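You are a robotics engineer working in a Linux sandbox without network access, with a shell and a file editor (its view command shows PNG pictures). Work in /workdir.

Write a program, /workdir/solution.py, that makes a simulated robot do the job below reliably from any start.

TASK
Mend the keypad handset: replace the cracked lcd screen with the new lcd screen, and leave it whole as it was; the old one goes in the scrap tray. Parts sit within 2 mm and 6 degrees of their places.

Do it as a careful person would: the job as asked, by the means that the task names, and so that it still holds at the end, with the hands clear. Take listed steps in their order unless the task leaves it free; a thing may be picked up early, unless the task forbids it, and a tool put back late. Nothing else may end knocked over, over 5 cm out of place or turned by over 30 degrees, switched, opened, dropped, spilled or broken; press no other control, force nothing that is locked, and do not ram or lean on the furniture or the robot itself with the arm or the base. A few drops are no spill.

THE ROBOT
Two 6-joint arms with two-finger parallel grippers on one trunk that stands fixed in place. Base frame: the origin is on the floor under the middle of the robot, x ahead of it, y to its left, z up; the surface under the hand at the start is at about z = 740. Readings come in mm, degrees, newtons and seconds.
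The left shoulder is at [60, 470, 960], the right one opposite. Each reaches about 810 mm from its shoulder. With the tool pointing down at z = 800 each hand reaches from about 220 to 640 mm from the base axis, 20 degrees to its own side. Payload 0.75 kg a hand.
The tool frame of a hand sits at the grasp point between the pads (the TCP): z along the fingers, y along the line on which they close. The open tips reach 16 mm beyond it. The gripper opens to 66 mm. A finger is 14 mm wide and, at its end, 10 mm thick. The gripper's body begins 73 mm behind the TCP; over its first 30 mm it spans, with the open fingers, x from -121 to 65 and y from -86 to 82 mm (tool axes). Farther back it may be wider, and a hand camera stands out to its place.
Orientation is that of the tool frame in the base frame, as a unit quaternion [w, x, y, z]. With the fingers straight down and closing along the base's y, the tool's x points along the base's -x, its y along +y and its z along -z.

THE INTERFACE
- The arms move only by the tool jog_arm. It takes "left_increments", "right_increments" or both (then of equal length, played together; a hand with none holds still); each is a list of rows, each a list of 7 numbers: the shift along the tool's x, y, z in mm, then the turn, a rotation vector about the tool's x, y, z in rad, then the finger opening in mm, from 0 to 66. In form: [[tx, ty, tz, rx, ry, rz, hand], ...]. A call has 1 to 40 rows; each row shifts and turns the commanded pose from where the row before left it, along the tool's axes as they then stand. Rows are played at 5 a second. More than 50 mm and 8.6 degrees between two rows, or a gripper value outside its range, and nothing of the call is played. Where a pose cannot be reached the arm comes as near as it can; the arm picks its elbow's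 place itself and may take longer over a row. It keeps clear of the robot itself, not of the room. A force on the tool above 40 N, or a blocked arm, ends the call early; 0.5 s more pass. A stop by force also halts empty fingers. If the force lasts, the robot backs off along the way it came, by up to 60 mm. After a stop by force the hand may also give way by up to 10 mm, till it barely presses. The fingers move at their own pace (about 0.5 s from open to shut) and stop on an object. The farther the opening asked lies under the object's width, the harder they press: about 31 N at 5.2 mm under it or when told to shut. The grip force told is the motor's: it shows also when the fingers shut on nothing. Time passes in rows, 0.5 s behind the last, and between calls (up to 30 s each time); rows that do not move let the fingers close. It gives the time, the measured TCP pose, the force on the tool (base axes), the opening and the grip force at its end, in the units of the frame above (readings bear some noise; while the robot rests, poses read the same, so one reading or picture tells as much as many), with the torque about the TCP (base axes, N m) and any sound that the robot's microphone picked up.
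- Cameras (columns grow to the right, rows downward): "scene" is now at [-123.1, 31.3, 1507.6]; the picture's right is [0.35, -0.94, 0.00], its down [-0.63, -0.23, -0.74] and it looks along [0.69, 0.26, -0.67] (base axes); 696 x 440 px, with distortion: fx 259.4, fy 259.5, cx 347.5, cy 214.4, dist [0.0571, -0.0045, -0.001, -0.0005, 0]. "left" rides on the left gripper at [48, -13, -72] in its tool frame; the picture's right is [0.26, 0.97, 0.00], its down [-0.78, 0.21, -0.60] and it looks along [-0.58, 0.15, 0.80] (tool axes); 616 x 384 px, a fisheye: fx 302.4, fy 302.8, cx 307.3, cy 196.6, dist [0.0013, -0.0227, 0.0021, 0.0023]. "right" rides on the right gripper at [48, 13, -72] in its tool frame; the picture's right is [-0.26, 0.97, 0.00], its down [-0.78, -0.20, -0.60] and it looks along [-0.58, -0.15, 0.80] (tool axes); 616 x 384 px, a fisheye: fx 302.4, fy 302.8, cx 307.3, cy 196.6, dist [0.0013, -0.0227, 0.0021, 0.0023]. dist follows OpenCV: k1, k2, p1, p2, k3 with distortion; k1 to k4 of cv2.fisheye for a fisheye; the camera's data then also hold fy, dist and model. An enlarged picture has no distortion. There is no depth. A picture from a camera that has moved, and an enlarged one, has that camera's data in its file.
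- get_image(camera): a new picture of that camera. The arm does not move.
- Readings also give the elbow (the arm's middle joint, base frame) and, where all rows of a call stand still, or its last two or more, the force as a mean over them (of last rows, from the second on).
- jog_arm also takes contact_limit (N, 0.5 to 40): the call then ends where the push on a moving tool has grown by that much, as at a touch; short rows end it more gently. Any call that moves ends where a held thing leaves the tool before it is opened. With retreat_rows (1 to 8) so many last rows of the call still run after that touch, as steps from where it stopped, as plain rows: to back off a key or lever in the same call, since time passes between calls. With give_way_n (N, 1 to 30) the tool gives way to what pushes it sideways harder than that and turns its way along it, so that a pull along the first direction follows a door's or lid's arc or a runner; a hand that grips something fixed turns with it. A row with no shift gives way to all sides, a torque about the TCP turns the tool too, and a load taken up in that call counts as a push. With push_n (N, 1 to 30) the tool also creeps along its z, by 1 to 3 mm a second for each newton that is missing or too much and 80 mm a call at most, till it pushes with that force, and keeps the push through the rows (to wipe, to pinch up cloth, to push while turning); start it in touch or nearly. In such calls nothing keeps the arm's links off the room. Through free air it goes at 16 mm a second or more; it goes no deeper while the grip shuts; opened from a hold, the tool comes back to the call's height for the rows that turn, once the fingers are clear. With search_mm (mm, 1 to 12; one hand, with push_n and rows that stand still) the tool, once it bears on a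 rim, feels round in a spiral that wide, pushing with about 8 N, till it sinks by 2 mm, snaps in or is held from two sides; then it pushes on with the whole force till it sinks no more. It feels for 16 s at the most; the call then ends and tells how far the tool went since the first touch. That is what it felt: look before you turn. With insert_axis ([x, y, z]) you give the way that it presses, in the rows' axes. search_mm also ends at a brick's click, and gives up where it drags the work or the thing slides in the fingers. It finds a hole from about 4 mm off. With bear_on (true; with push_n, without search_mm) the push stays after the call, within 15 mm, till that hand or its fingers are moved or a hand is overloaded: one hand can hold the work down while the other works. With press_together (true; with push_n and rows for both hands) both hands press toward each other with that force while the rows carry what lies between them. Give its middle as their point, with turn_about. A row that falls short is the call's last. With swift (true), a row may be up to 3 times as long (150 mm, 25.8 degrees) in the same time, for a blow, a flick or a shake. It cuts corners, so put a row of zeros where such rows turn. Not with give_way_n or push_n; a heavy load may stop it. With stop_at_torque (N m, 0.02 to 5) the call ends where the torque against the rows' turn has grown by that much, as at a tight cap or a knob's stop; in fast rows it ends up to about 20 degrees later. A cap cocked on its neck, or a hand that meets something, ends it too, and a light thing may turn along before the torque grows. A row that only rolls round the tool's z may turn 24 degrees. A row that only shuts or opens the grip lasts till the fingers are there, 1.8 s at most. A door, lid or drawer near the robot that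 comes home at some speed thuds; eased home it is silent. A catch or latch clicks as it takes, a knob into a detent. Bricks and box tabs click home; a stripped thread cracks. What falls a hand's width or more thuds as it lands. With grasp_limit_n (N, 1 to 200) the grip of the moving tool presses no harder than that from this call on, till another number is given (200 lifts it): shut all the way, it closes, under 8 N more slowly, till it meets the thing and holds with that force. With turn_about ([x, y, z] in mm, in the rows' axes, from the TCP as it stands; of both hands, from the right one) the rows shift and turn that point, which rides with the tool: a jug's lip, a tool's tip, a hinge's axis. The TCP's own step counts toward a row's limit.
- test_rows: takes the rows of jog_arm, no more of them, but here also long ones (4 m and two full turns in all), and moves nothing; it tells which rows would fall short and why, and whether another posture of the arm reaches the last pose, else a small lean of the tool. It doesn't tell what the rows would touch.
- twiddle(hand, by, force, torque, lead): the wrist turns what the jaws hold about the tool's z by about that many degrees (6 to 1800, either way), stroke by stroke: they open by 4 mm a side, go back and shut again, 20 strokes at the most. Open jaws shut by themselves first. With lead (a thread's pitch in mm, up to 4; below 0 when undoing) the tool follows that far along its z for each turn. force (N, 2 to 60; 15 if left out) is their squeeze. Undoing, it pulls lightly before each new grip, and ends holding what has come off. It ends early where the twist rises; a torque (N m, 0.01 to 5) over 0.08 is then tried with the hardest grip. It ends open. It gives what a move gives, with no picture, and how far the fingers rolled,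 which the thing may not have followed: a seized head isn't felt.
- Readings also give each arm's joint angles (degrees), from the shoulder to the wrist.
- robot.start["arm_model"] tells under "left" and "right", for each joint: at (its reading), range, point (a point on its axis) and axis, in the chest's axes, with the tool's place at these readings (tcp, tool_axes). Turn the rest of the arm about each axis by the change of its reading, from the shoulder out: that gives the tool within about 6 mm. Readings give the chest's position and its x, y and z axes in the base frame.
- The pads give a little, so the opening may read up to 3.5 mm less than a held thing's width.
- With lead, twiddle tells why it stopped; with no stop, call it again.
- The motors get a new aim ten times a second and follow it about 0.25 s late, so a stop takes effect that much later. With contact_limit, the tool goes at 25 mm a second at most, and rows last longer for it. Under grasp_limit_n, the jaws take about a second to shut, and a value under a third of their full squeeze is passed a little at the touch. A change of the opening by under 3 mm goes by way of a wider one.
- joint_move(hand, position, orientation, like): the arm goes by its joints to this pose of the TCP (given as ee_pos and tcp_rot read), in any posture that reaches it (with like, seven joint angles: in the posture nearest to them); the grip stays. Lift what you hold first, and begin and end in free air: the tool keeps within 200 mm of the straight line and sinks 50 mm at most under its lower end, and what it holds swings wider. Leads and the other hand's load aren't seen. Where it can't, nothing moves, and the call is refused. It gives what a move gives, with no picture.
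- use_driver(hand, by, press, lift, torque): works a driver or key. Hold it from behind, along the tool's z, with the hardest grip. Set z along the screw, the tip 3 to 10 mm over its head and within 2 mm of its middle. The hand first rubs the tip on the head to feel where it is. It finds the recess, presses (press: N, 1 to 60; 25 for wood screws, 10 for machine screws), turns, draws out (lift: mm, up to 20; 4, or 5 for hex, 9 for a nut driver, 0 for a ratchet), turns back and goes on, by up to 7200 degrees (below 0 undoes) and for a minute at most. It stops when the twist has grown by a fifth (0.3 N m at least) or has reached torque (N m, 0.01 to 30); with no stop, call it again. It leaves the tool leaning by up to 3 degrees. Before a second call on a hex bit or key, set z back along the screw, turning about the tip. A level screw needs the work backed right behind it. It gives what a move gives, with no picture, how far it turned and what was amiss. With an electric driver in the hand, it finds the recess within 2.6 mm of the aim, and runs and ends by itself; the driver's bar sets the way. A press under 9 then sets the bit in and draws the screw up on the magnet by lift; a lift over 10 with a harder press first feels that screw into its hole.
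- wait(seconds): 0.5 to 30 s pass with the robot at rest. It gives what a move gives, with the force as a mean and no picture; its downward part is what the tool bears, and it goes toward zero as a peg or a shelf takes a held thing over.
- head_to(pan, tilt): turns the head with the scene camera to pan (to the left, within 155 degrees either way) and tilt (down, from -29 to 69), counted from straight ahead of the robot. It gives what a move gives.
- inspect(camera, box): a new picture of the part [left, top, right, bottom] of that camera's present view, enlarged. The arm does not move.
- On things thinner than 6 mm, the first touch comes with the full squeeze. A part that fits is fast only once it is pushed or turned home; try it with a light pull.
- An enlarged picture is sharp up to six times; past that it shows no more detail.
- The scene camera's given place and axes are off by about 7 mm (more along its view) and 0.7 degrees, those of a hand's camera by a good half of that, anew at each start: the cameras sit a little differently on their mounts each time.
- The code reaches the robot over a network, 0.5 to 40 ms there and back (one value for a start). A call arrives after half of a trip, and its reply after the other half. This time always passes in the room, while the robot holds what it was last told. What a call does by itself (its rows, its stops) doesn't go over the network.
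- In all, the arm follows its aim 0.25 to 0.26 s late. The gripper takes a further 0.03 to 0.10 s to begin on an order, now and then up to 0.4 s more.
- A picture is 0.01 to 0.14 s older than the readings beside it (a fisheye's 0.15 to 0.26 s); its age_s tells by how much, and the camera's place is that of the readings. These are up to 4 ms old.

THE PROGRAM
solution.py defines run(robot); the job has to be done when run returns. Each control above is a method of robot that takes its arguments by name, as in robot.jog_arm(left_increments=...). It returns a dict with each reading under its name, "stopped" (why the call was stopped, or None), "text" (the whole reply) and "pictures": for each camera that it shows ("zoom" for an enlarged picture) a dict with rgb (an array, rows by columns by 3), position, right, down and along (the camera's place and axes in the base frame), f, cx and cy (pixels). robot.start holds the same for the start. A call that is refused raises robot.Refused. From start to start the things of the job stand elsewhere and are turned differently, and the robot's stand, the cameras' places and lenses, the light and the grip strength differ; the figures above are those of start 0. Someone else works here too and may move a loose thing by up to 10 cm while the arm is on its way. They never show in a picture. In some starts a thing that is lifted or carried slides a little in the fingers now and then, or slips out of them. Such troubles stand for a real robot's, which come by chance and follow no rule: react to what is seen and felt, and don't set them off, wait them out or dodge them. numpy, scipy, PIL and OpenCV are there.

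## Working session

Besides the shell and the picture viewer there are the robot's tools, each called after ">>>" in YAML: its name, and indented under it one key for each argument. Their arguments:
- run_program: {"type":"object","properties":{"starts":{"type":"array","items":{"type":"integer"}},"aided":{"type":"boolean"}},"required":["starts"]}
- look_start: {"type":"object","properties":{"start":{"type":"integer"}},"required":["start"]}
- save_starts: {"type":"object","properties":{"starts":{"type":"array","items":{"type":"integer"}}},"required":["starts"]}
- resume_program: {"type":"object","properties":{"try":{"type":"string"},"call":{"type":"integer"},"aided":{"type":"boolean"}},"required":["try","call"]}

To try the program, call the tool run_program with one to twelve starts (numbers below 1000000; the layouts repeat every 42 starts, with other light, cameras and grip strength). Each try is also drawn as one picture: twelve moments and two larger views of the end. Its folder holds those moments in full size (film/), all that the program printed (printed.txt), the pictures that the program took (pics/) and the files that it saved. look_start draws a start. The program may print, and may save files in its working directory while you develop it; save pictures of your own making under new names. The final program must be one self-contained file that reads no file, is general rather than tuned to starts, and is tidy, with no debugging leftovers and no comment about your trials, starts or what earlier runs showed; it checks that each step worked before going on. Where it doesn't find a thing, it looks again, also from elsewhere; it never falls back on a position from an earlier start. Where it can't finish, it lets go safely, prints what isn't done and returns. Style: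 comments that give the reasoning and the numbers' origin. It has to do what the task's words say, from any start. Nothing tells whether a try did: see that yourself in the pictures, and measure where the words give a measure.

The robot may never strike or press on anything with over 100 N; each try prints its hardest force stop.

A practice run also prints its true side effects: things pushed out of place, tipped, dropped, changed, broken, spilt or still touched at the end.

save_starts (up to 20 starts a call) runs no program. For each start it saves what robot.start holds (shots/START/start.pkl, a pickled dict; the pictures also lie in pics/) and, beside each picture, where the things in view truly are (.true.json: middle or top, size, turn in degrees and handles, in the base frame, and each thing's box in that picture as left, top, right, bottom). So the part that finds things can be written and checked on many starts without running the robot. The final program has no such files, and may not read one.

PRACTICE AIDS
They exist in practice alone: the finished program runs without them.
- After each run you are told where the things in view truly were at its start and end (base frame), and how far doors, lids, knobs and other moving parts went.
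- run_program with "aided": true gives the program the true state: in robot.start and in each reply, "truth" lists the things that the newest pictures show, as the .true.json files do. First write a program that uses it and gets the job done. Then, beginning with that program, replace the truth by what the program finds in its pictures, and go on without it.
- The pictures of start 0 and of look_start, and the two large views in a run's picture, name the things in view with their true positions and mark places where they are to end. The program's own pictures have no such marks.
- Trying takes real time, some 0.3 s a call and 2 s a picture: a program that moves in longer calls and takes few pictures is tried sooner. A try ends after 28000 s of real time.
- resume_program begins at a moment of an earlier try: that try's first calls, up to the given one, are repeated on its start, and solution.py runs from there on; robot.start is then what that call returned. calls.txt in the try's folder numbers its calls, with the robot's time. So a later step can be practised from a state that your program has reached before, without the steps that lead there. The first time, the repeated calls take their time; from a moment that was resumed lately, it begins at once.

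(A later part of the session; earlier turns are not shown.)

```bash
cd /workdir; cat dev/job.py; cat dev/hook.py
```

```text
# ---------------------------------------------------------------- the job

def levelled(T):
    return pose(*T[:3, 3], yaw=yaw_of(T))


def tilt_of(T):
    return np.degrees(np.arccos(min(T[2, 2], 1.0)))


def lean_for(arm, T, least=FINGER_SKEW):
    """The least lean of the fingers with which the arm reaches frame T, up to 30 mm above it."""
    for lean in np.arange(least, 60):
        if arm.chain.reaches(T @ hand_pose(lean), lean):
            break
    return lean


class Job:
    def __init__(self, robot):
        self.robot = robot
        self.left, self.right = Arm(robot, "left"), Arm(robot, "right")
        self.arm = self.right
        self.scene = camera_pose(robot.start["pictures"]["scene"])
        self.scene_error = np.zeros(3)
        self.phone = Phone()
        self.board = Thing("spare screen board", board_edges, (85, 65), TABLE + 10, 3.0)
        self.tray = Thing("scrap tray", tray_edges, (40, 55), TABLE + 4, 3.0)
        self.front = Part("front", front_edges, (57.9, 25.2), (-2, 5.8),
                          [(-48.6, -8.3, 18.45, 4), (4.65, 45.05, 16.5, 4)], pose(), pose(2, -35, 4.9), 1.8, 3.5)
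        self.bezel = Part("bezel", bezel_edges, (25.2, 20.3), (0, 5.1),
                          [(-21.5, 21.5, 16.5, 1)], pose(23.9), pose(40, 28, -5), 2.0, 3.8)
        self.old = Part("cracked screen", lcd_edges, (23, 18), (0, 4), [], pose(23.85), None, 1.6, 1.6)
        self.new = Part("new screen", lcd_edges, (23, 18), (0, 4), [], pose(23.85), pose(-44, 28, 3), 1.7, 1.6)
        self.plan = [(self.park, self.front), (self.park, self.bezel), (self.scrap, self.old),
                     (self.seat, self.new), (self.seat, self.bezel), (self.seat, self.front)]

    @property
    def lean(self):
        """The lean with which the right hand reaches the screen's place; parts are taken with it."""
        return lean_for(self.right, levelled(self.phone.pose) @ self.new.seat)

    # ---- getting about

    def stand_aside(self, arm):
        if arm.tips[2, 3] < TABLE + 150:
            arm.move(raised(arm.tips, 60), step=15)
        aside = hand_pose(FINGER_SKEW, 300, 330 if arm is self.left else -330, TABLE + 240)
        arm.move(aside, step=40, free=False)
        arm.place(arm.joints_for(aside))

    def travel(self, target, grip=None):
        arm = self.arm
        if norm(gap(arm.tips, target)[:2]) > 20:
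            lowest = 0.0
            if arm.load:
                lowest = min(arm.load.corners(T @ arm.load.held)[:, 2].min() - T[2, 3] for T in (arm.tips, target))
            height = max(target[2, 3], self.phone.pose[2, 3] + 22 - lowest)
            if arm.tips[2, 3] < height - 4:
                arm.move(raised(arm.tips, height - arm.tips[2, 3]), step=12)
            if height > target[2, 3] + 4:
                arm.move(raised(target, height - target[2, 3]), grip=grip)
        arm.move(target, grip=grip)

    def use(self, arm):
        """Hands the work over to that arm; the other one makes room."""
        if arm is not self.arm:
            self.stand_aside(self.arm)
            self.arm = arm
        if not arm.calibrated:
            self.meet(self.phone if lean_for(arm, self.phone.pose) < 30 or arm is self.right else self.tray)

    # ---- looking with the scene camera

    def scene_view(self, spot, half_width, solids=()):
        way = spot - self.scene[:3, 3]
        self.robot.head_to(pan=float(np.degrees(np.arctan2(way[1], way[0]))),
                           tilt=float(min(np.degrees(np.arctan2(-way[2], norm(way[:2]))), 68)))
        lens = self.robot.start["pictures"]["scene"]
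        half = np.array([1, 0.72]) * lens["f"] * half_width / norm(way)
        middle = np.array([lens["cx"], lens["cy"]])
        picture = self.robot.inspect(camera="scene", box=[int(v) for v in (*(middle - half), *(middle + half))])
        picture = picture["pictures"]["zoom"]
        self.scene = moved(camera_pose(picture), self.scene_error)
        return prepare(picture, [part.solid(inv(self.scene) @ part.pose, 6) for part in solids])

    def spot(self, site, picture, x, y, radius):
        height = site.level if site.pose is None else site.pose[2, 3]
        fit = site.find(picture, inv(self.scene) @ pose(x, y, height), radius, 90, 0.5, 0.3)
        note("spot", site, fit, picture, self.scene)
        if fit.share < 0.45 or fit.hits < 16:
            return False
        site.pose = levelled(self.scene @ fit.T)
        return True

    def survey(self, *sites):
        self.stand_aside(self.arm)
        for y, half_width in [(-50, 560), (-250, 400), (150, 400), (-50, 700)]:
            picture = self.scene_view(np.array([450, y, TABLE]), half_width)
            sites = [site for site in sites if not self.spot(site, picture, 450, y, 380)]
            if not sites:
                return
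        raise Trouble(f"the {sites[0].name} was not found")

    def look_again(self, site):
        other = self.board if site is self.phone else self.phone
        if self.arm is self.right:
            over = pose(*other.pose[:2, 3], self.phone.pose[2, 3] + 28)
            self.travel(over @ hand_pose(lean_for(self.arm, over)))
            if self.spot(site, self.scene_view(site.pose[:3, 3], 300), *site.pose[:2, 3], 150):
                return
        self.survey(site)

    def hunt(self, part):
        self.stand_aside(self.arm)
        twins = [other for other in (self.old, self.new) if other is not part]
        for centre in (part.pose, self.phone.pose, self.board.pose, self.tray.pose):
            guess = pose(*centre[:2, 3], part.level + self.scene_error[2], yaw=yaw_of(part.pose))
            picture = self.scene_view(guess[:3, 3], 200, twins)
            fit = part.find(picture, inv(self.scene) @ guess, 150, 90 if part is self.bezel else 180, 0.5, 8, 8)
            note("hunt", part, fit, picture, self.scene)
            if fit.share > 0.6 and fit.hits > 30:
                part.pose, part.site = self.scene @ fit.T, None
                return
        raise Trouble(f"the {part.name} was not found")

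    # ---- looking with a hand's camera

    def view(self, points, solids=()):
        """A picture of the points, masked where the fingers or parts hide them."""
        arm, part = self.arm, self.arm.load
        if part:
            points = np.vstack([points, part.corners(arm.tips @ part.held, 4)])
        picture = arm.photo(points)
        hidden = finger_solids(arm.opening, inv(arm.camera))
        if part:
            self.see_held(prepare(picture))
            hidden.append(part.solid(inv(arm.camera) @ part.held, 1.2))
        return prepare(picture, hidden + [other.solid(inv(arm.eye) @ other.pose, 3) for other in solids])

    def see_held(self, picture):
        arm, part = self.arm, self.arm.load
        guess = inv(arm.camera) @ part.held
        fit = part.fit(picture, guess, [1.5, 0.5, 1.5, 3, 3, 2], 0.7)
        if fit.share < 0.75:
            fits = [part.fit(picture, guess, [1.5, 0.5, 1.5, 3, 3, 2], 2.0)]
            fits += [part.find(picture, guess @ pose(roll=roll, pitch=pitch), 12, 8, 3, 4, 1)
                     for roll, pitch in [(0, 0), (5, 0), (-5, 0), (0, 8), (0, -8), (0, 16), (0, -16)]]
            fit = max([fit] + fits, key=lambda f: f.hits)
        note("held", part, fit, picture, arm.camera, was=part.held)
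        if fit.share < 0.45:
            raise Trouble(f"the {part.name} does not show between the fingers")
        part.held = arm.camera @ fit.T

    def accept(self, site, fit):
        if not fit.signs and (fit.hits < 12 or fit.share < 0.55) or fit.spread[:2].max() > 3.0:
            return False
        if site is self.phone:
            self.arm.level_by(fit.T)
        site.pose = self.arm.eye @ fit.T
        return True

    def meet(self, site):
        """A hand's first look, from high above, which shows how the hand is tilted."""
        arm = self.arm
        for attempt in range(3):
            if not arm.calibrated:
                arm.calibrate()
            above = levelled(site.pose) @ pose(-25 - 15 * attempt, 0, 90 + 20 * attempt)
            self.travel(above @ hand_pose(lean_for(arm, above)))
            picture = self.view(site.corners(site.pose, 50))
            fit = max((site.find(picture, inv(arm.eye) @ site.pose @ pose(z=z), 80, 20, 8, 3) for z in (0, -10, 10)),
                      key=lambda f: f.hits)
            note("meet", site, fit, picture, arm.eye)
            if arm.calibrated and self.accept(site, fit):
                arm.level_by(fit.T)
                site.pose = arm.eye @ fit.T
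                return
            self.survey(site)
        arm.calibrated = False
        raise Trouble(f"the {arm.side} hand's camera does not find its fingers and the {site.name}")

    def visit(self, site, hand, grip=None, height=2.5):
        """Brings the tips to hand, a pose in the site's frame, and sees the site from there."""
        arm = self.arm
        for _ in range(6):
            self.travel(levelled(site.pose) @ hand, grip)
            in_front = [self.front] if site is self.board and self.front.site is site else []
            for part in in_front:
                part.pose = site.pose @ part.place
            picture = self.view(site.corners(site.pose, 15), in_front)
            fit = site.find(picture, inv(arm.eye) @ levelled(site.pose), 35, 10, height, 0.6)
            note("visit", site, fit, picture, arm.eye)
            if not self.accept(site, fit):
                self.look_again(site)
            elif arm.off(site.pose @ hand) < 15:
                return picture
        raise Trouble(f"the hand's camera does not find the {site.name}")

    def glance(self):
        """A new picture of the phone after a short move, and its pose from that."""
        phone, arm = self.phone, self.arm
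        picture = self.view(phone.corners(phone.pose))
        fit = phone.fit(picture, inv(arm.eye) @ phone.pose, [1, 1, 1, 0.3, 0.3, 0.3])
        note("glance", phone, fit, picture, arm.eye)
        if not fit.signs or not self.accept(phone, fit):
            raise Trouble("the phone is no longer where it was")
        return picture

    def see_lying(self, part, radius, picture=None):
        arm = self.arm
        picture = picture or self.view(part.corners(part.pose, radius))
        best = None
        trials = [(0, 0, 0)] + [(z, 0, 0) for z in (-6, 6, -12, 12, 18)]
        trials += [(z, roll, pitch) for z in (0, -8, 10) for roll, pitch in [(0, 15), (0, -15), (15, 0), (-15, 0)]]
        for z, roll, pitch in trials:
            guess = inv(arm.eye) @ raised(part.pose, z) @ pose(roll=roll, pitch=pitch)
            fit = part.find(picture, guess, radius, radius, 3, 4, 2)
            if best is None or fit.hits > best.hits:
                best = fit
            if best.share > 0.75 and best.hits > 40:
                break
        note("lying", part, best, picture, arm.eye, site=self.phone)
        if best.share < 0.6 or best.hits < 30:
            return False
        part.pose = arm.eye @ best.T
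        return True

    # ---- taking and letting go

    def grasp(self, part):
        frame = levelled(part.pose) if tilt_of(part.pose) < 5 else part.pose
        return frame @ part.hand(lean_for(self.arm, frame, FINGER_SKEW if part is self.old else self.lean))

    def locate(self, part):
        """Brings the open hand over the part and sees it there."""
        if part.site is self.phone:
            part.pose = self.phone.pose @ part.seat
            self.visit(self.phone, inv(self.phone.pose) @ raised(self.grasp(part), 30), part.width + 9)
            part.pose = self.phone.pose @ part.seat
            return
        followed = part.site is None
        for _ in range(5):
            if part.site and not followed:
                part.pose = part.site.pose @ part.place
            height = max(30, self.phone.pose[2, 3] + 22 - part.pose[2, 3])
            self.travel(raised(self.grasp(part), height), part.width + 9)
            if self.see_lying(part, 30 if part.site else 50):
                followed = True
                if self.arm.off(raised(self.grasp(part), height)) < 15:
                    return
            elif followed:
                self.hunt(part)
            else:
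                self.look_again(part.site)
                part.pose, followed = part.site.pose @ part.place, True
        raise Trouble(f"the hand's camera does not find the {part.name}")

    def sight(self, part):
        """Sees the part anew from close by; returns how far the fingers are from their place at it."""
        if part.site is self.phone:
            self.glance()
            part.pose = self.phone.pose @ part.seat
        elif not self.see_lying(part, 8):
            raise Trouble(f"the {part.name} is no longer where it was")
        return gap(inv(part.pose) @ self.grasp(part), inv(part.pose) @ self.arm.tips)

    def take(self, part):
        arm = self.arm
        arm.move(raised(self.grasp(part), 22), step=8, rest=False)
        arm.land(raised(self.grasp(part), 9))
        self.sight(part)
        arm.land_within(raised(self.grasp(part), 7), 1.2, 1.0, 4)
        for attempt in range(12):
            arm.land(self.grasp(part))
            off = self.sight(part)
            note("beside", off)
            if np.all(np.abs(off[:3]) < np.array([1.2, 0.35, 0.5]) * (1 + attempt / 8)):
                break
        else:
            raise Trouble(f"the fingers do not get down beside the {part.name}")
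        target = arm.tips
        arm.set_grip(0, grasp_limit_n=7)
        arm.set_grip(0, grasp_limit_n=200)
        note("gripped", gap(target, arm.tips), arm.opening)
        part.held = part.taken = inv(arm.tips) @ part.pose
        if not arm.holds(part):
            raise Trouble(f"the fingers did not get hold of the {part.name}")
        arm.load, part.site = part, None
        self.phone.closed = False
        target = arm.tips
        arm.move(raised(target, 10), step=1.5, free=False, rest=False)
        arm.move(raised(target, 22), step=6)

    def fetch(self, part):
        if self.arm.load is not part:
            self.use(self.right)
            self.locate(part)
            self.take(part)

    def let_go(self):
        arm, part = self.arm, self.arm.load
        arm.ease()
        part.pose, arm.load = arm.tips @ part.held, None
        arm.set_grip(part.width + 6)
        arm.move(raised(arm.tips, 8), step=2.5)
        arm.move(raised(arm.tips, 20), step=8)

    def set_down(self, target):
        arm = self.arm
        arm.move(raised(target, 26), step=8, rest=False)
        arm.land_within(raised(target, 14), 1.5, 1.0, 3)
        arm.land(target, free=False)
        note("set down", gap(target, arm.tips))
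        self.let_go()

    # ---- the steps

    def park(self, part):
        self.fetch(part)
        self.visit(self.board, pose(*part.rest[:2, 3], 42) @ inv(part.held), height=0.5)
        self.set_down(levelled(self.board.pose) @ raised(part.rest, 0.5) @ inv(part.held))
        if not self.see_lying(part, 12):
            raise Trouble(f"the {part.name} does not show where it was put down")
        part.lies_on(self.board, inv(self.board.pose) @ part.pose)
        note("parked", to_vector(part.place))

    def in_tray(self, part):
        corners = part.corners(inv(self.tray.pose) @ part.pose)
        note("in tray", to_vector(inv(self.tray.pose) @ part.pose))
        return np.all(np.abs(corners[:, :2]) < np.add(self.tray.half, 3)) and corners[:, 2].min() < 10

    def over_tray(self, part):
        """The hand's pose, in the tray's frame, from which the held part has least far to fall."""
        tray = levelled(self.tray.pose)
        for drop, back in [(3, 0), (3, 8), (10, 8), (17, 8), (25, 8)]:
            for lean in range(10, 50, 2):
                hand = inv(tray) @ outward(self.arm, tray) @ hand_pose(lean, -back)
                corners = part.corners(hand @ part.held)
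                hand = moved(hand, [*(hand[:2, 3] - corners[:, :2].mean(axis=0)), drop - corners[:, 2].min()])
                body = apply(tray @ hand, [61, 0, -88])
                if body[2] > self.phone.pose[2, 3] + 18 and self.arm.chain.reaches(tray @ hand, lean):
                    note("over tray", drop, back, lean)
                    return hand
        raise Trouble("the scrap tray is out of reach")

    def scrap(self, part):
        tray = self.tray
        if not self.arm.load:
            near = lean_for(self.left, levelled(part.pose)) < max(21, lean_for(self.right, levelled(part.pose)))
            self.use(self.left if near else self.right)
            self.locate(part)
            if self.in_tray(part):
                return
            self.take(part)
        hand = self.over_tray(part)
        self.visit(tray, raised(hand, 58 - hand[2, 3]))
        hand = self.over_tray(part)
        self.set_down(levelled(tray.pose) @ hand)
        part.pose = pose(*part.pose[:2, 3], tray.pose[2, 3], yaw=yaw_of(part.pose))
        picture = self.visit(tray, raised(hand, 58 - hand[2, 3]))
        if not self.see_lying(part, 30, picture) or not self.in_tray(part):
            raise Trouble(f"the {part.name} does not show in the tray")

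    def seat_pose(self, part):
        return self.phone.pose @ part.seat @ inv(part.held)

    def lower(self, part):
        """One go at bringing the held part down into its seat; tells whether it got there."""
        arm = self.arm
        arm.land_within(raised(self.seat_pose(part), part.rim + 2.5), 0.9, 1.0, 3)
        self.glance()
        if not part.well_held():
            return False
        note("down", arm.land(raised(self.seat_pose(part), part.rim - 1.2), free=False), arm.force)
        pushes = [6, 11, 17]
        for _ in range(8):
            self.glance()
            at = to_vector(inv(self.phone.pose @ part.seat) @ arm.tips @ part.held)
            note("at", at)
            home = at[2] < 0.6 and norm(at[:2]) < 1.2
            if home and (part is self.new or "snap" in arm.sounds):
                return True
            if norm(at[:2]) > 2.2 or not pushes or not part.well_held():
                return False
            if home:
                arm.stir(arm.tips, pushes.pop(0), 0.5)
            else:
                arm.stir(self.seat_pose(part), 1.5)
            note("stirred", arm.force)
        return False

    def seat(self, part):
        self.fetch(part)
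        arm, phone = self.arm, self.phone
        self.visit(phone, raised(part.seat, 24) @ inv(part.held))
        arm.land(raised(self.seat_pose(part), part.rim + 6))
        for _ in range(12):
            if not part.well_held():
                self.plan.insert(0, (self.park, part))
                raise Trouble(f"the {part.name} has slid in the fingers")
            arm.sounds = ""
            if self.lower(part):
                break
        else:
            raise Trouble(f"the {part.name} does not go into its seat")
        self.let_go()
        phone.closed = part is self.front
        self.see_lying(part, 8, self.glance())
        part.lies_on(phone, part.seat)

    def begin(self):
        right, phone, board = self.right, self.phone, self.board
        self.stand_aside(self.left)
        self.survey(phone, board, self.tray)
        spotted = phone.pose
        self.use(right)
        picture = self.visit(phone, raised(self.front.hand(self.lean), 30), 60)
        phone.learn_signs(picture, inv(right.eye) @ phone.pose)
        self.scene_error = (phone.pose[:3, 3] - spotted[:3, 3]).clip(-20, 20)
        for site in (board, self.tray):
            site.pose = moved(site.pose, self.scene_error)
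        for part in (self.front, self.bezel, self.old):
            part.lies_on(phone, part.seat)
        note("lean", self.lean, to_vector(right.twist), self.scene_error)
        self.new.lies_on(board, self.new.rest)
        self.locate(self.new)
        if self.new.site:
            board.pose = levelled(self.new.pose) @ inv(self.new.rest)

    def recover(self):
        arm, part = self.arm, self.arm.load
        if part and not arm.holds(part):
            T = arm.tips @ part.held
            part.pose, arm.load = pose(*T[:2, 3], part.level + self.scene_error[2], yaw=yaw_of(T)), None
        if not arm.load:
            arm.send([raised(arm.command, 6)] * 2, min(arm.opening + 8, 66))
        arm.send([raised(arm.command, height) for height in (8, 20, 35, 35)])
        arm.place(arm.q)

    def mend(self):
        self.begin()
        troubles = 0
        while self.plan:
            step, part = self.plan[0]
            note("=====", step.__name__, part.name)
            try:
                step(part)
                self.plan.pop(0)
            except Trouble as trouble:
                note("TROUBLE", trouble)
                troubles += 1
                if troubles > 5:
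                    raise
                self.recover()
        self.stand_aside(self.arm)


def run(robot):
    Job(robot).mend()


# ---------------- dev only
import pickle, traceback
from PIL import Image
np.set_printoptions(linewidth=200,formatter={'float':lambda x:'%.2f'%x})
class Log:
    def __init__(s,robot):
        s.robot=robot; s.start=robot.start; s.Refused=robot.Refused; s.log=[]
    def __getattr__(s,n):
        f=getattr(s.robot,n)
        def g(**kw):
            r=f(**kw)
            d={k:v for k,v in r.items() if k not in('pictures',)}
            s.log.append((n,kw,d))
            for l in r['text'].split('\n'):
                if l.startswith('heard') or 'stopped' in l or 'out of reach' in l: note('   >>',l)
            return r
        return g
_N={'n':0,'pic':None,'lines':[],'robot':None}
def note(*w,site=None,was=None):
    c=len(_N['robot'].log)
    if len(w)==5 and isinstance(w[2],Fit):
        what,th,fit,pic,eye=w
        if pic['rgb'] is not _N['pic']:
            _N['pic']=pic['rgb']; _N['n']+=1; _N['fits']=[]
            Image.fromarray(pic['rgb']).save('k%03d.jpg'%_N['n'],quality=97)
        _N['fits'].append((what,th.name,fit.T,th.model(fit.T)))
        pickle.dump(dict(pic={**{k:v for k,v in pic.items() if k not in('rgb','colours')},'clear':cv2.imencode('.png',np.uint8(pic['clear']))[1]},fits=_N['fits'],eye=eye,call=c),open('k%03d.pkl'%_N['n'],'wb'))
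        T=eye@fit.T if site is None else inv(site.pose)@eye@fit.T
        if was is not None: T=inv(was)@eye@fit.T
        line='%d k%d %s %s %d/%d+%d %s'%(c,_N['n'],what,th.name,fit.hits,fit.shown,getattr(fit,'signs',0),to_vector(T))
    else: line='%d   '%c+' '.join(str(x) for x in w)
    _N['lines'].append(line)
_rd=Arm.read; _N['st']=[]
def _read(s,r):
    _rd(s,r)
    if hasattr(s,'command'): _N['st'].append((len(_N['robot'].log),s.side,s.q.copy(),s.chain.inverse(s.command,s.q),s.chain.forward(s.q),np.r_[r[s.side+'_force'],r[s.side+'_moment']],s.sag.copy()))
Arm.read=_read
_run=run
def run(robot):
    robot=Log(robot); _N['robot']=robot
    try: _run(robot)
    except Exception:
        _N['lines'].append(traceback.format_exc()); print(traceback.format_exc()[-150:])
    finally:
        L=_N['lines']; print('calls',len(robot.log),'downs',sum(' down [' in l and 'set' not in l for l in L),'stirs',sum('stirred' in l for l in L),'lands',sum(' land ' in l for l in L),[l[:90] for l in L if 'TROUBLE' in l])
        pickle.dump(_N['st'],open('st.pkl','wb'))
        open('notes.txt','w').write('\n'.join(_N['lines'])+'\n')
        pickle.dump(({k:v for k,v in robot.start.items() if k!='pictures'},robot.log),open('log.pkl','wb'))
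```

```bash
cd /workdir; for f in s.sh n.sh tr.py see.py calls.py off.py t4.py; do echo "--- $f"; cat dev/$f; done; ls runs | tail -12; ls runs/030* | head -20; df -h . | tail -1
```

```text
--- s.sh
#!/bin/bash
# s.sh run : short story of a run
/workdir/dev/n.sh $1 "spot|glance| land |held |visit|lying|stirred|in tray|over tray|set down|parked|lean|meet" | sed -E 's/\[([^ ]+ [^ ]+ [^ ]+) [^]]*\]/[\1]/; s/\] \[.*/]/' | awk '/beside/{n++;last=$3" "$4" "$5;next} {if(n){printf " %dx%s",n,last;n=0} if($2=="=====") printf "\n%s %s %s:",$1,$3,$4; else {$1=""; sub(/>> heard: /,""); printf "%s",$0}} END{print ""}' | cut -c1-${2:-900}
--- n.sh
#!/bin/bash
# n.sh run [pattern to drop]
cat /workdir/runs/$1*/notes.txt | grep -E "^[0-9]|Error|Trouble:" | grep -Ev "${2:-glance|held|visit|spot}" | cut -c1-120 | sed 's/  */ /g; s/\([[ -]\)0\./\1./g'
--- tr.py
import pickle,glob,sys
run=sys.argv[1]; D=glob.glob('/workdir/runs/%s'%(run.replace(':','_start') if ':' in run else run+'_*'))[0]
s,log=pickle.load(open(D+'/log.pkl','rb'))
a,b=int(sys.argv[2]),int(sys.argv[3]); last={}
for i,(n,kw,d) in enumerate(log,1):
    if not a<=i<=b: continue
    out=[]
    for it in d.get('truth') or []:
        if any(w in it['name'] for w in sys.argv[4:]):
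            k='%s y%d t%d %s'%([int(v) for v in it['centre']],it['yaw'],it['tilt'],[int(v) for v in it['foot_top_z']])
            if last.get(it['name'])!=k: out.append(it['name'][:12]+' '+k)
            last[it['name']]=k
    if out or d.get('heard'): print(i,d.get('heard') or '',' | '.join(out))
--- see.py
# usage: see.py run cols scale k1 k2 ...   (draws the fits of kept pictures)
exec(open('/workdir/dev/off.py').read())
ims=[]
for k in sys.argv[4:]:
    raw=k.endswith('r'); k=int(k.rstrip('r'))
    d=K(sys.argv[1],k); p=d['pic']
    im=p['rgb'].copy()
    if not raw: im[cv2.morphologyEx(np.uint8(p['clear']),cv2.MORPH_GRADIENT,np.ones((2,2),np.uint8))>0]=(0,255,255)
    for what,name,T,e in ([] if raw else d['fits']):
        if not len(e): continue
        sp,ok,_=measure_edges(p,T,e,3.0); ok&=np.abs(misses(p,T,e,sp))<1
        a,b,_=piece_pixels(p,T,e)
        for u,v,o in zip(a,b,ok):
            if np.abs(np.r_[u,v]).max()<5000: cv2.line(im,tuple(np.rint((u*.8+v*.2)*8).astype(int)),tuple(np.rint((u*.2+v*.8)*8).astype(int)),(0,255,0) if o else (255,0,255),1,cv2.LINE_AA,3)
    cv2.putText(im,str(k),(5,25),0,.9,(255,255,0),2); ims.append(im)
show(ims,int(sys.argv[2]),scale=float(sys.argv[3]))
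--- calls.py
import pickle,glob,sys,numpy as np
np.set_printoptions(precision=1,suppress=True,linewidth=200)
D=glob.glob('/workdir/runs/%s'%sys.argv[1].replace(':','_start'))[0]
s,log=pickle.load(open(D+'/log.pkl','rb'))
for i,(n,kw,d) in enumerate(log,1):
    if not int(sys.argv[2])<=i<=int(sys.argv[3]) or n!='jog_arm': continue
    side='left' if 'left_increments' in kw else 'right'; r=np.array(kw[side+'_increments'])
    print(i,len(r),'cmd',r[:,:3].sum(0),'g',r[-1,6],'at',np.array(d[side+'_ee_pos']),'F',np.array(d[side+'_force']),d[side+'_opening'],d.get('heard') or '')
--- off.py
import sys,json,glob,pickle; sys.path.insert(0,'/workdir/dev')
exec(open('/workdir/dev/core.py').read()); exec(open('/workdir/dev/devtools.py').read())
from scipy.optimize import least_squares
def kept(f):
    d=pickle.load(open(f+'.pkl','rb')); d['pic']['rgb']=np.array(Image.open(f+'.png').convert('RGB')); return d
def ortho(pic,T,x,y,z,s,grid=10):
    X,Y=np.meshgrid(x[1]-(np.arange(int((x[1]-x[0])*s))+.5)/s,y[1]-(np.arange(int((y[1]-y[0])*s))+.5)/s,indexing='ij')
    uv=pixels(pic,apply(T,np.stack([X,Y,0*X+z],-1))).astype(np.float32)
    im=cv2.remap(pic['rgb'],uv[...,0],uv[...,1],cv2.INTER_CUBIC)
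    if grid:
        for a in range(int(np.ceil(x[0]/grid))*grid,x[1],grid):
            for b in range(int(np.ceil(y[0]/grid))*grid,y[1],grid):
                cv2.circle(im,(int((y[1]-b)*s),int((x[1]-a)*s)),2 if a==0 or b==0 else 1,(255,0,255),-1)
    return im
def bundle(pics,Ts,modelf,par,free,rngs=(8,4,3)):
    par=dict(par);Ts=list(Ts)
    for rng in rngs:
        eyes=[inv(T)[:3,3] for T in Ts]; D=[]
        for i,(p,T,e) in enumerate(zip(pics,Ts,eyes)):
            M,ok,_=measure_edges(p,T,modelf(par,e,i),rng);D.append((M,ok))
        n=len(free);v=np.zeros(n+6*len(pics))
        def res(i,v):
            q=dict(par);q.update({k:par[k]+x for k,x in zip(free,v)})
            return misses(pics[i],Ts[i]@from_vector(v[n+6*i:n+6*i+6]),modelf(q,eyes[i],i)[D[i][1]],D[i][0][D[i][1]])
        r=[];J=[]
        for i in range(len(pics)):
            r0=res(i,v);Ji=np.zeros((len(r0),len(v)))
            for k in [*range(n),*range(n+6*i,n+6*i+6)]:
                u=v.copy();u[k]+=1e-4;Ji[:,k]=(res(i,u)-r0)/1e-4
            r.append(r0);J.append(Ji)
        r=np.concatenate(r);J=np.vstack(J)
        for sc in (4,2,1,1,1,1,1):
            s=sc*rng/6;w=s**2/(s**2+(r+J@v)**2)**2
            H=J.T@(w[:,None]*J)+np.diag(np.r_[np.ones(n)*.1,np.ones(len(v)-n)*.05]);v=np.linalg.solve(H,-J.T@(w*r))
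        par.update({k:par[k]+x for k,x in zip(free,v)})
        Ts=[T@from_vector(v[n+6*i:n+6*i+6]) for i,T in enumerate(Ts)]
    sd=np.sqrt(np.diag(inv(H)))[:n]*.4
    print('med %.2f'%np.median(np.abs(r+J@v)),' '.join('%s=%.2f(%.2f)'%(k,par[k],s) for k,s in zip(free,sd)))
    return par,Ts
def rectn(x0,x1,y0,y1,z,c,m=1,n=(5,5),sides='rfln'):
    ends={"r":((x0+m,y0,z),(x1-m,y0,z)),"f":((x1,y0+m,z),(x1,y1-m,z)),"l":((x1-m,y1,z),(x0+m,y1,z)),"n":((x0,y1-m,z),(x0,y0+m,z))}
    return np.vstack([line(*ends[s],c,norm(np.subtract(*ends[s]))/n[s in'fn']) for s in sides]+[np.zeros((0,9))])
def show(ims,cols,f='/tmp/m.png',scale=1):
    H=max(i.shape[0] for i in ims);W=max(i.shape[1] for i in ims);m=np.zeros((H*((len(ims)+cols-1)//cols),W*cols,3),np.uint8)
    for k,i in enumerate(ims): m[k//cols*H:k//cols*H+i.shape[0],k%cols*W:k%cols*W+i.shape[1]]=i
    if scale!=1:m=cv2.resize(m,None,fx=scale,fy=scale,interpolation=cv2.INTER_AREA)
    Image.fromarray(m).save(f)
def K(run,k):
    D=glob.glob('/workdir/runs/%s'%(run.replace(':','_start') if ':' in run else run+'_*'))[0]+'/'
    d=pickle.load(open(D+'k%03d.pkl'%k,'rb')); d['pic']['rgb']=np.array(Image.open(D+'k%03d.jpg'%k)); c=d['pic'].get('clear'); d['pic']=prepare(d['pic'])
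    if c is not None: d['pic']['clear']=np.float32(cv2.imdecode(c,0))
    return d
np.set_printoptions(linewidth=200,formatter={'float':lambda x:'%.2f'%x})
--- t4.py
exec(open('/workdir/dev/off.py').read()); exec(open('/workdir/dev/things.py').read())
import time,re
run=sys.argv[1]; D=glob.glob('/workdir/runs/%s'%run.replace(':','_start'))[0]
L=[l.split() for l in open(D+'/notes.txt') if re.search('(glance|visit) phone',l)]
ph=Phone(); rng=np.random.default_rng(0)
for i,l in enumerate(L):
    k=int(l[1][1:]); d=K(run,k); f=[x for x in d['fits'] if x[1]=='phone holder'][0]; T=f[2]
    if i==0: ph.learn_signs(d['pic'],T); print(len(ph.signs)); continue
    ph.closed=len(f[3])>100
    if k<int(sys.argv[2]): continue
    t=time.time(); out=[]
    for j in range(3):
        g=T@from_vector(rng.normal(size=6)*[1,1,.7,.2,.2,.3]*(j>0))
        r=ph.fit(d['pic'],g,[1,1,1,.3,.3,.3]); out.append('%d %s'%(r.signs,to_vector(inv(T)@r.T)[:3]))
    print(k,l[5],*out,'%.2fs'%((time.time()-t)/3))
028_start16
028_start5
029_start16
029_start5
030_start10
030_start11
030_start12
030_start3
030_start4
030_start6
030_start7
030_start9
runs/030_start10:
calls.txt
film
film.png
k001.jpg
k001.pkl
k002.jpg
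k002.pkl
k003.jpg
k003.pkl
k004.jpg
k004.pkl
k005.jpg
k005.pkl
k006.jpg
k006.pkl
k007.jpg
k007.pkl
k008.jpg
k008.pkl
/dev/vda        252G  2.7G   79G   4% /
```

View /workdir/start0/pics/000_scene.png

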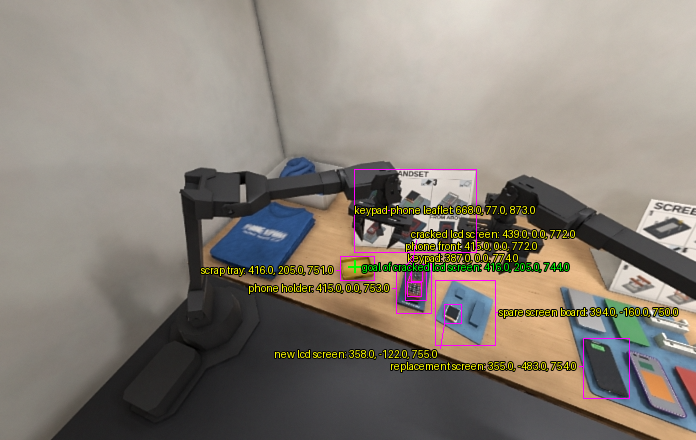

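```bash
cd /workdir; dev/s.sh 030_start4 1200; grep -E " k[0-9]+ " runs/030_start4/notes.txt | awk '{print $2,$3,$4}' | tr '\n' ';' | cut -c1-2500
```

```text
16 park front: 1x[.08 -.14 -.00] gripped [.61 .36 -.29] 49.6 pop
39 park bezel: 2x[-.52 .29 -.19] pop gripped [1.60 .07 -.41] 40.2
65 scrap cracked: 7x[-.25 .35 .68] gripped [.57 -.88 .02] 35.1
113 seat new: 6x[.32 -.10 .25] gripped [-.27 .38 -.39] 34.9 down [.68 .38 1.37] at [.67 .12 1.69] at [3.59 .52 1.19] down [.14 .94 1.36] at [.07 .95 1.79] at [.03 .31 .09]
161 seat bezel: 1x[.42 -.35 .02] gripped [1.90 -.11 -.20] 39.7 down [.22 .03 -1.08] at [.17 .20 1.60] snap at [-.41 .11 .09]
190 seat front: 5x[.21 .11 -.69] gripped [1.92 .23 -.20] 49.6 down [-.36 -.04 .37] at [-.37 -.48 2.51] snap at [-.16 .02 .05]
k1 spot phone;k1 spot spare;k1 spot scrap;k2 meet phone;k3 visit phone;k4 lying new;k5 visit phone;k6 glance phone;k7 glance phone;k8 held front;k8 visit spare;k9 lying front;k10 visit phone;k11 glance phone;k12 glance phone;k13 glance phone;k14 held bezel;k14 visit spare;k15 lying bezel;k16 meet phone;k17 visit phone;k18 glance phone;k19 glance phone;k20 glance phone;k21 glance phone;k22 glance phone;k23 glance phone;k24 glance phone;k25 glance phone;k26 held cracked;k26 visit scrap;k27 visit scrap;k27 lying cracked;k28 lying new;k29 lying new;k30 lying new;k31 lying new;k32 lying new;k33 lying new;k34 lying new;k35 lying new;k36 held new;k36 visit phone;k37 held new;k37 glance phone;k38 held new;k38 glance phone;k39 held new;k39 glance phone;k40 held new;k40 glance phone;k41 held new;k41 glance phone;k42 held new;k42 glance phone;k43 glance phone;k43 lying new;k44 lying bezel;k45 lying bezel;k46 lying bezel;k47 held bezel;k47 visit phone;k48 held bezel;k48 glance phone;k49 held bezel;k49 glance phone;k50 held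 bezel;k50 glance phone;k51 glance phone;k51 lying bezel;k52 lying front;k53 lying front;k54 lying front;k55 lying front;k56 lying front;k57 lying front;k58 lying front;k59 held front;k59 visit phone;k60 held front;k60 glance phone;k61 held front;k61 glance phone;k62 held front;k62 glance phone;k63 glance phone;k63 lying front;
```

```bash
cd /workdir; python3 dev/see.py 030:4 3 0.6 2r 3r 9r 13r 15r 17r 28r 37r 48r
```

```text
(no output)
```

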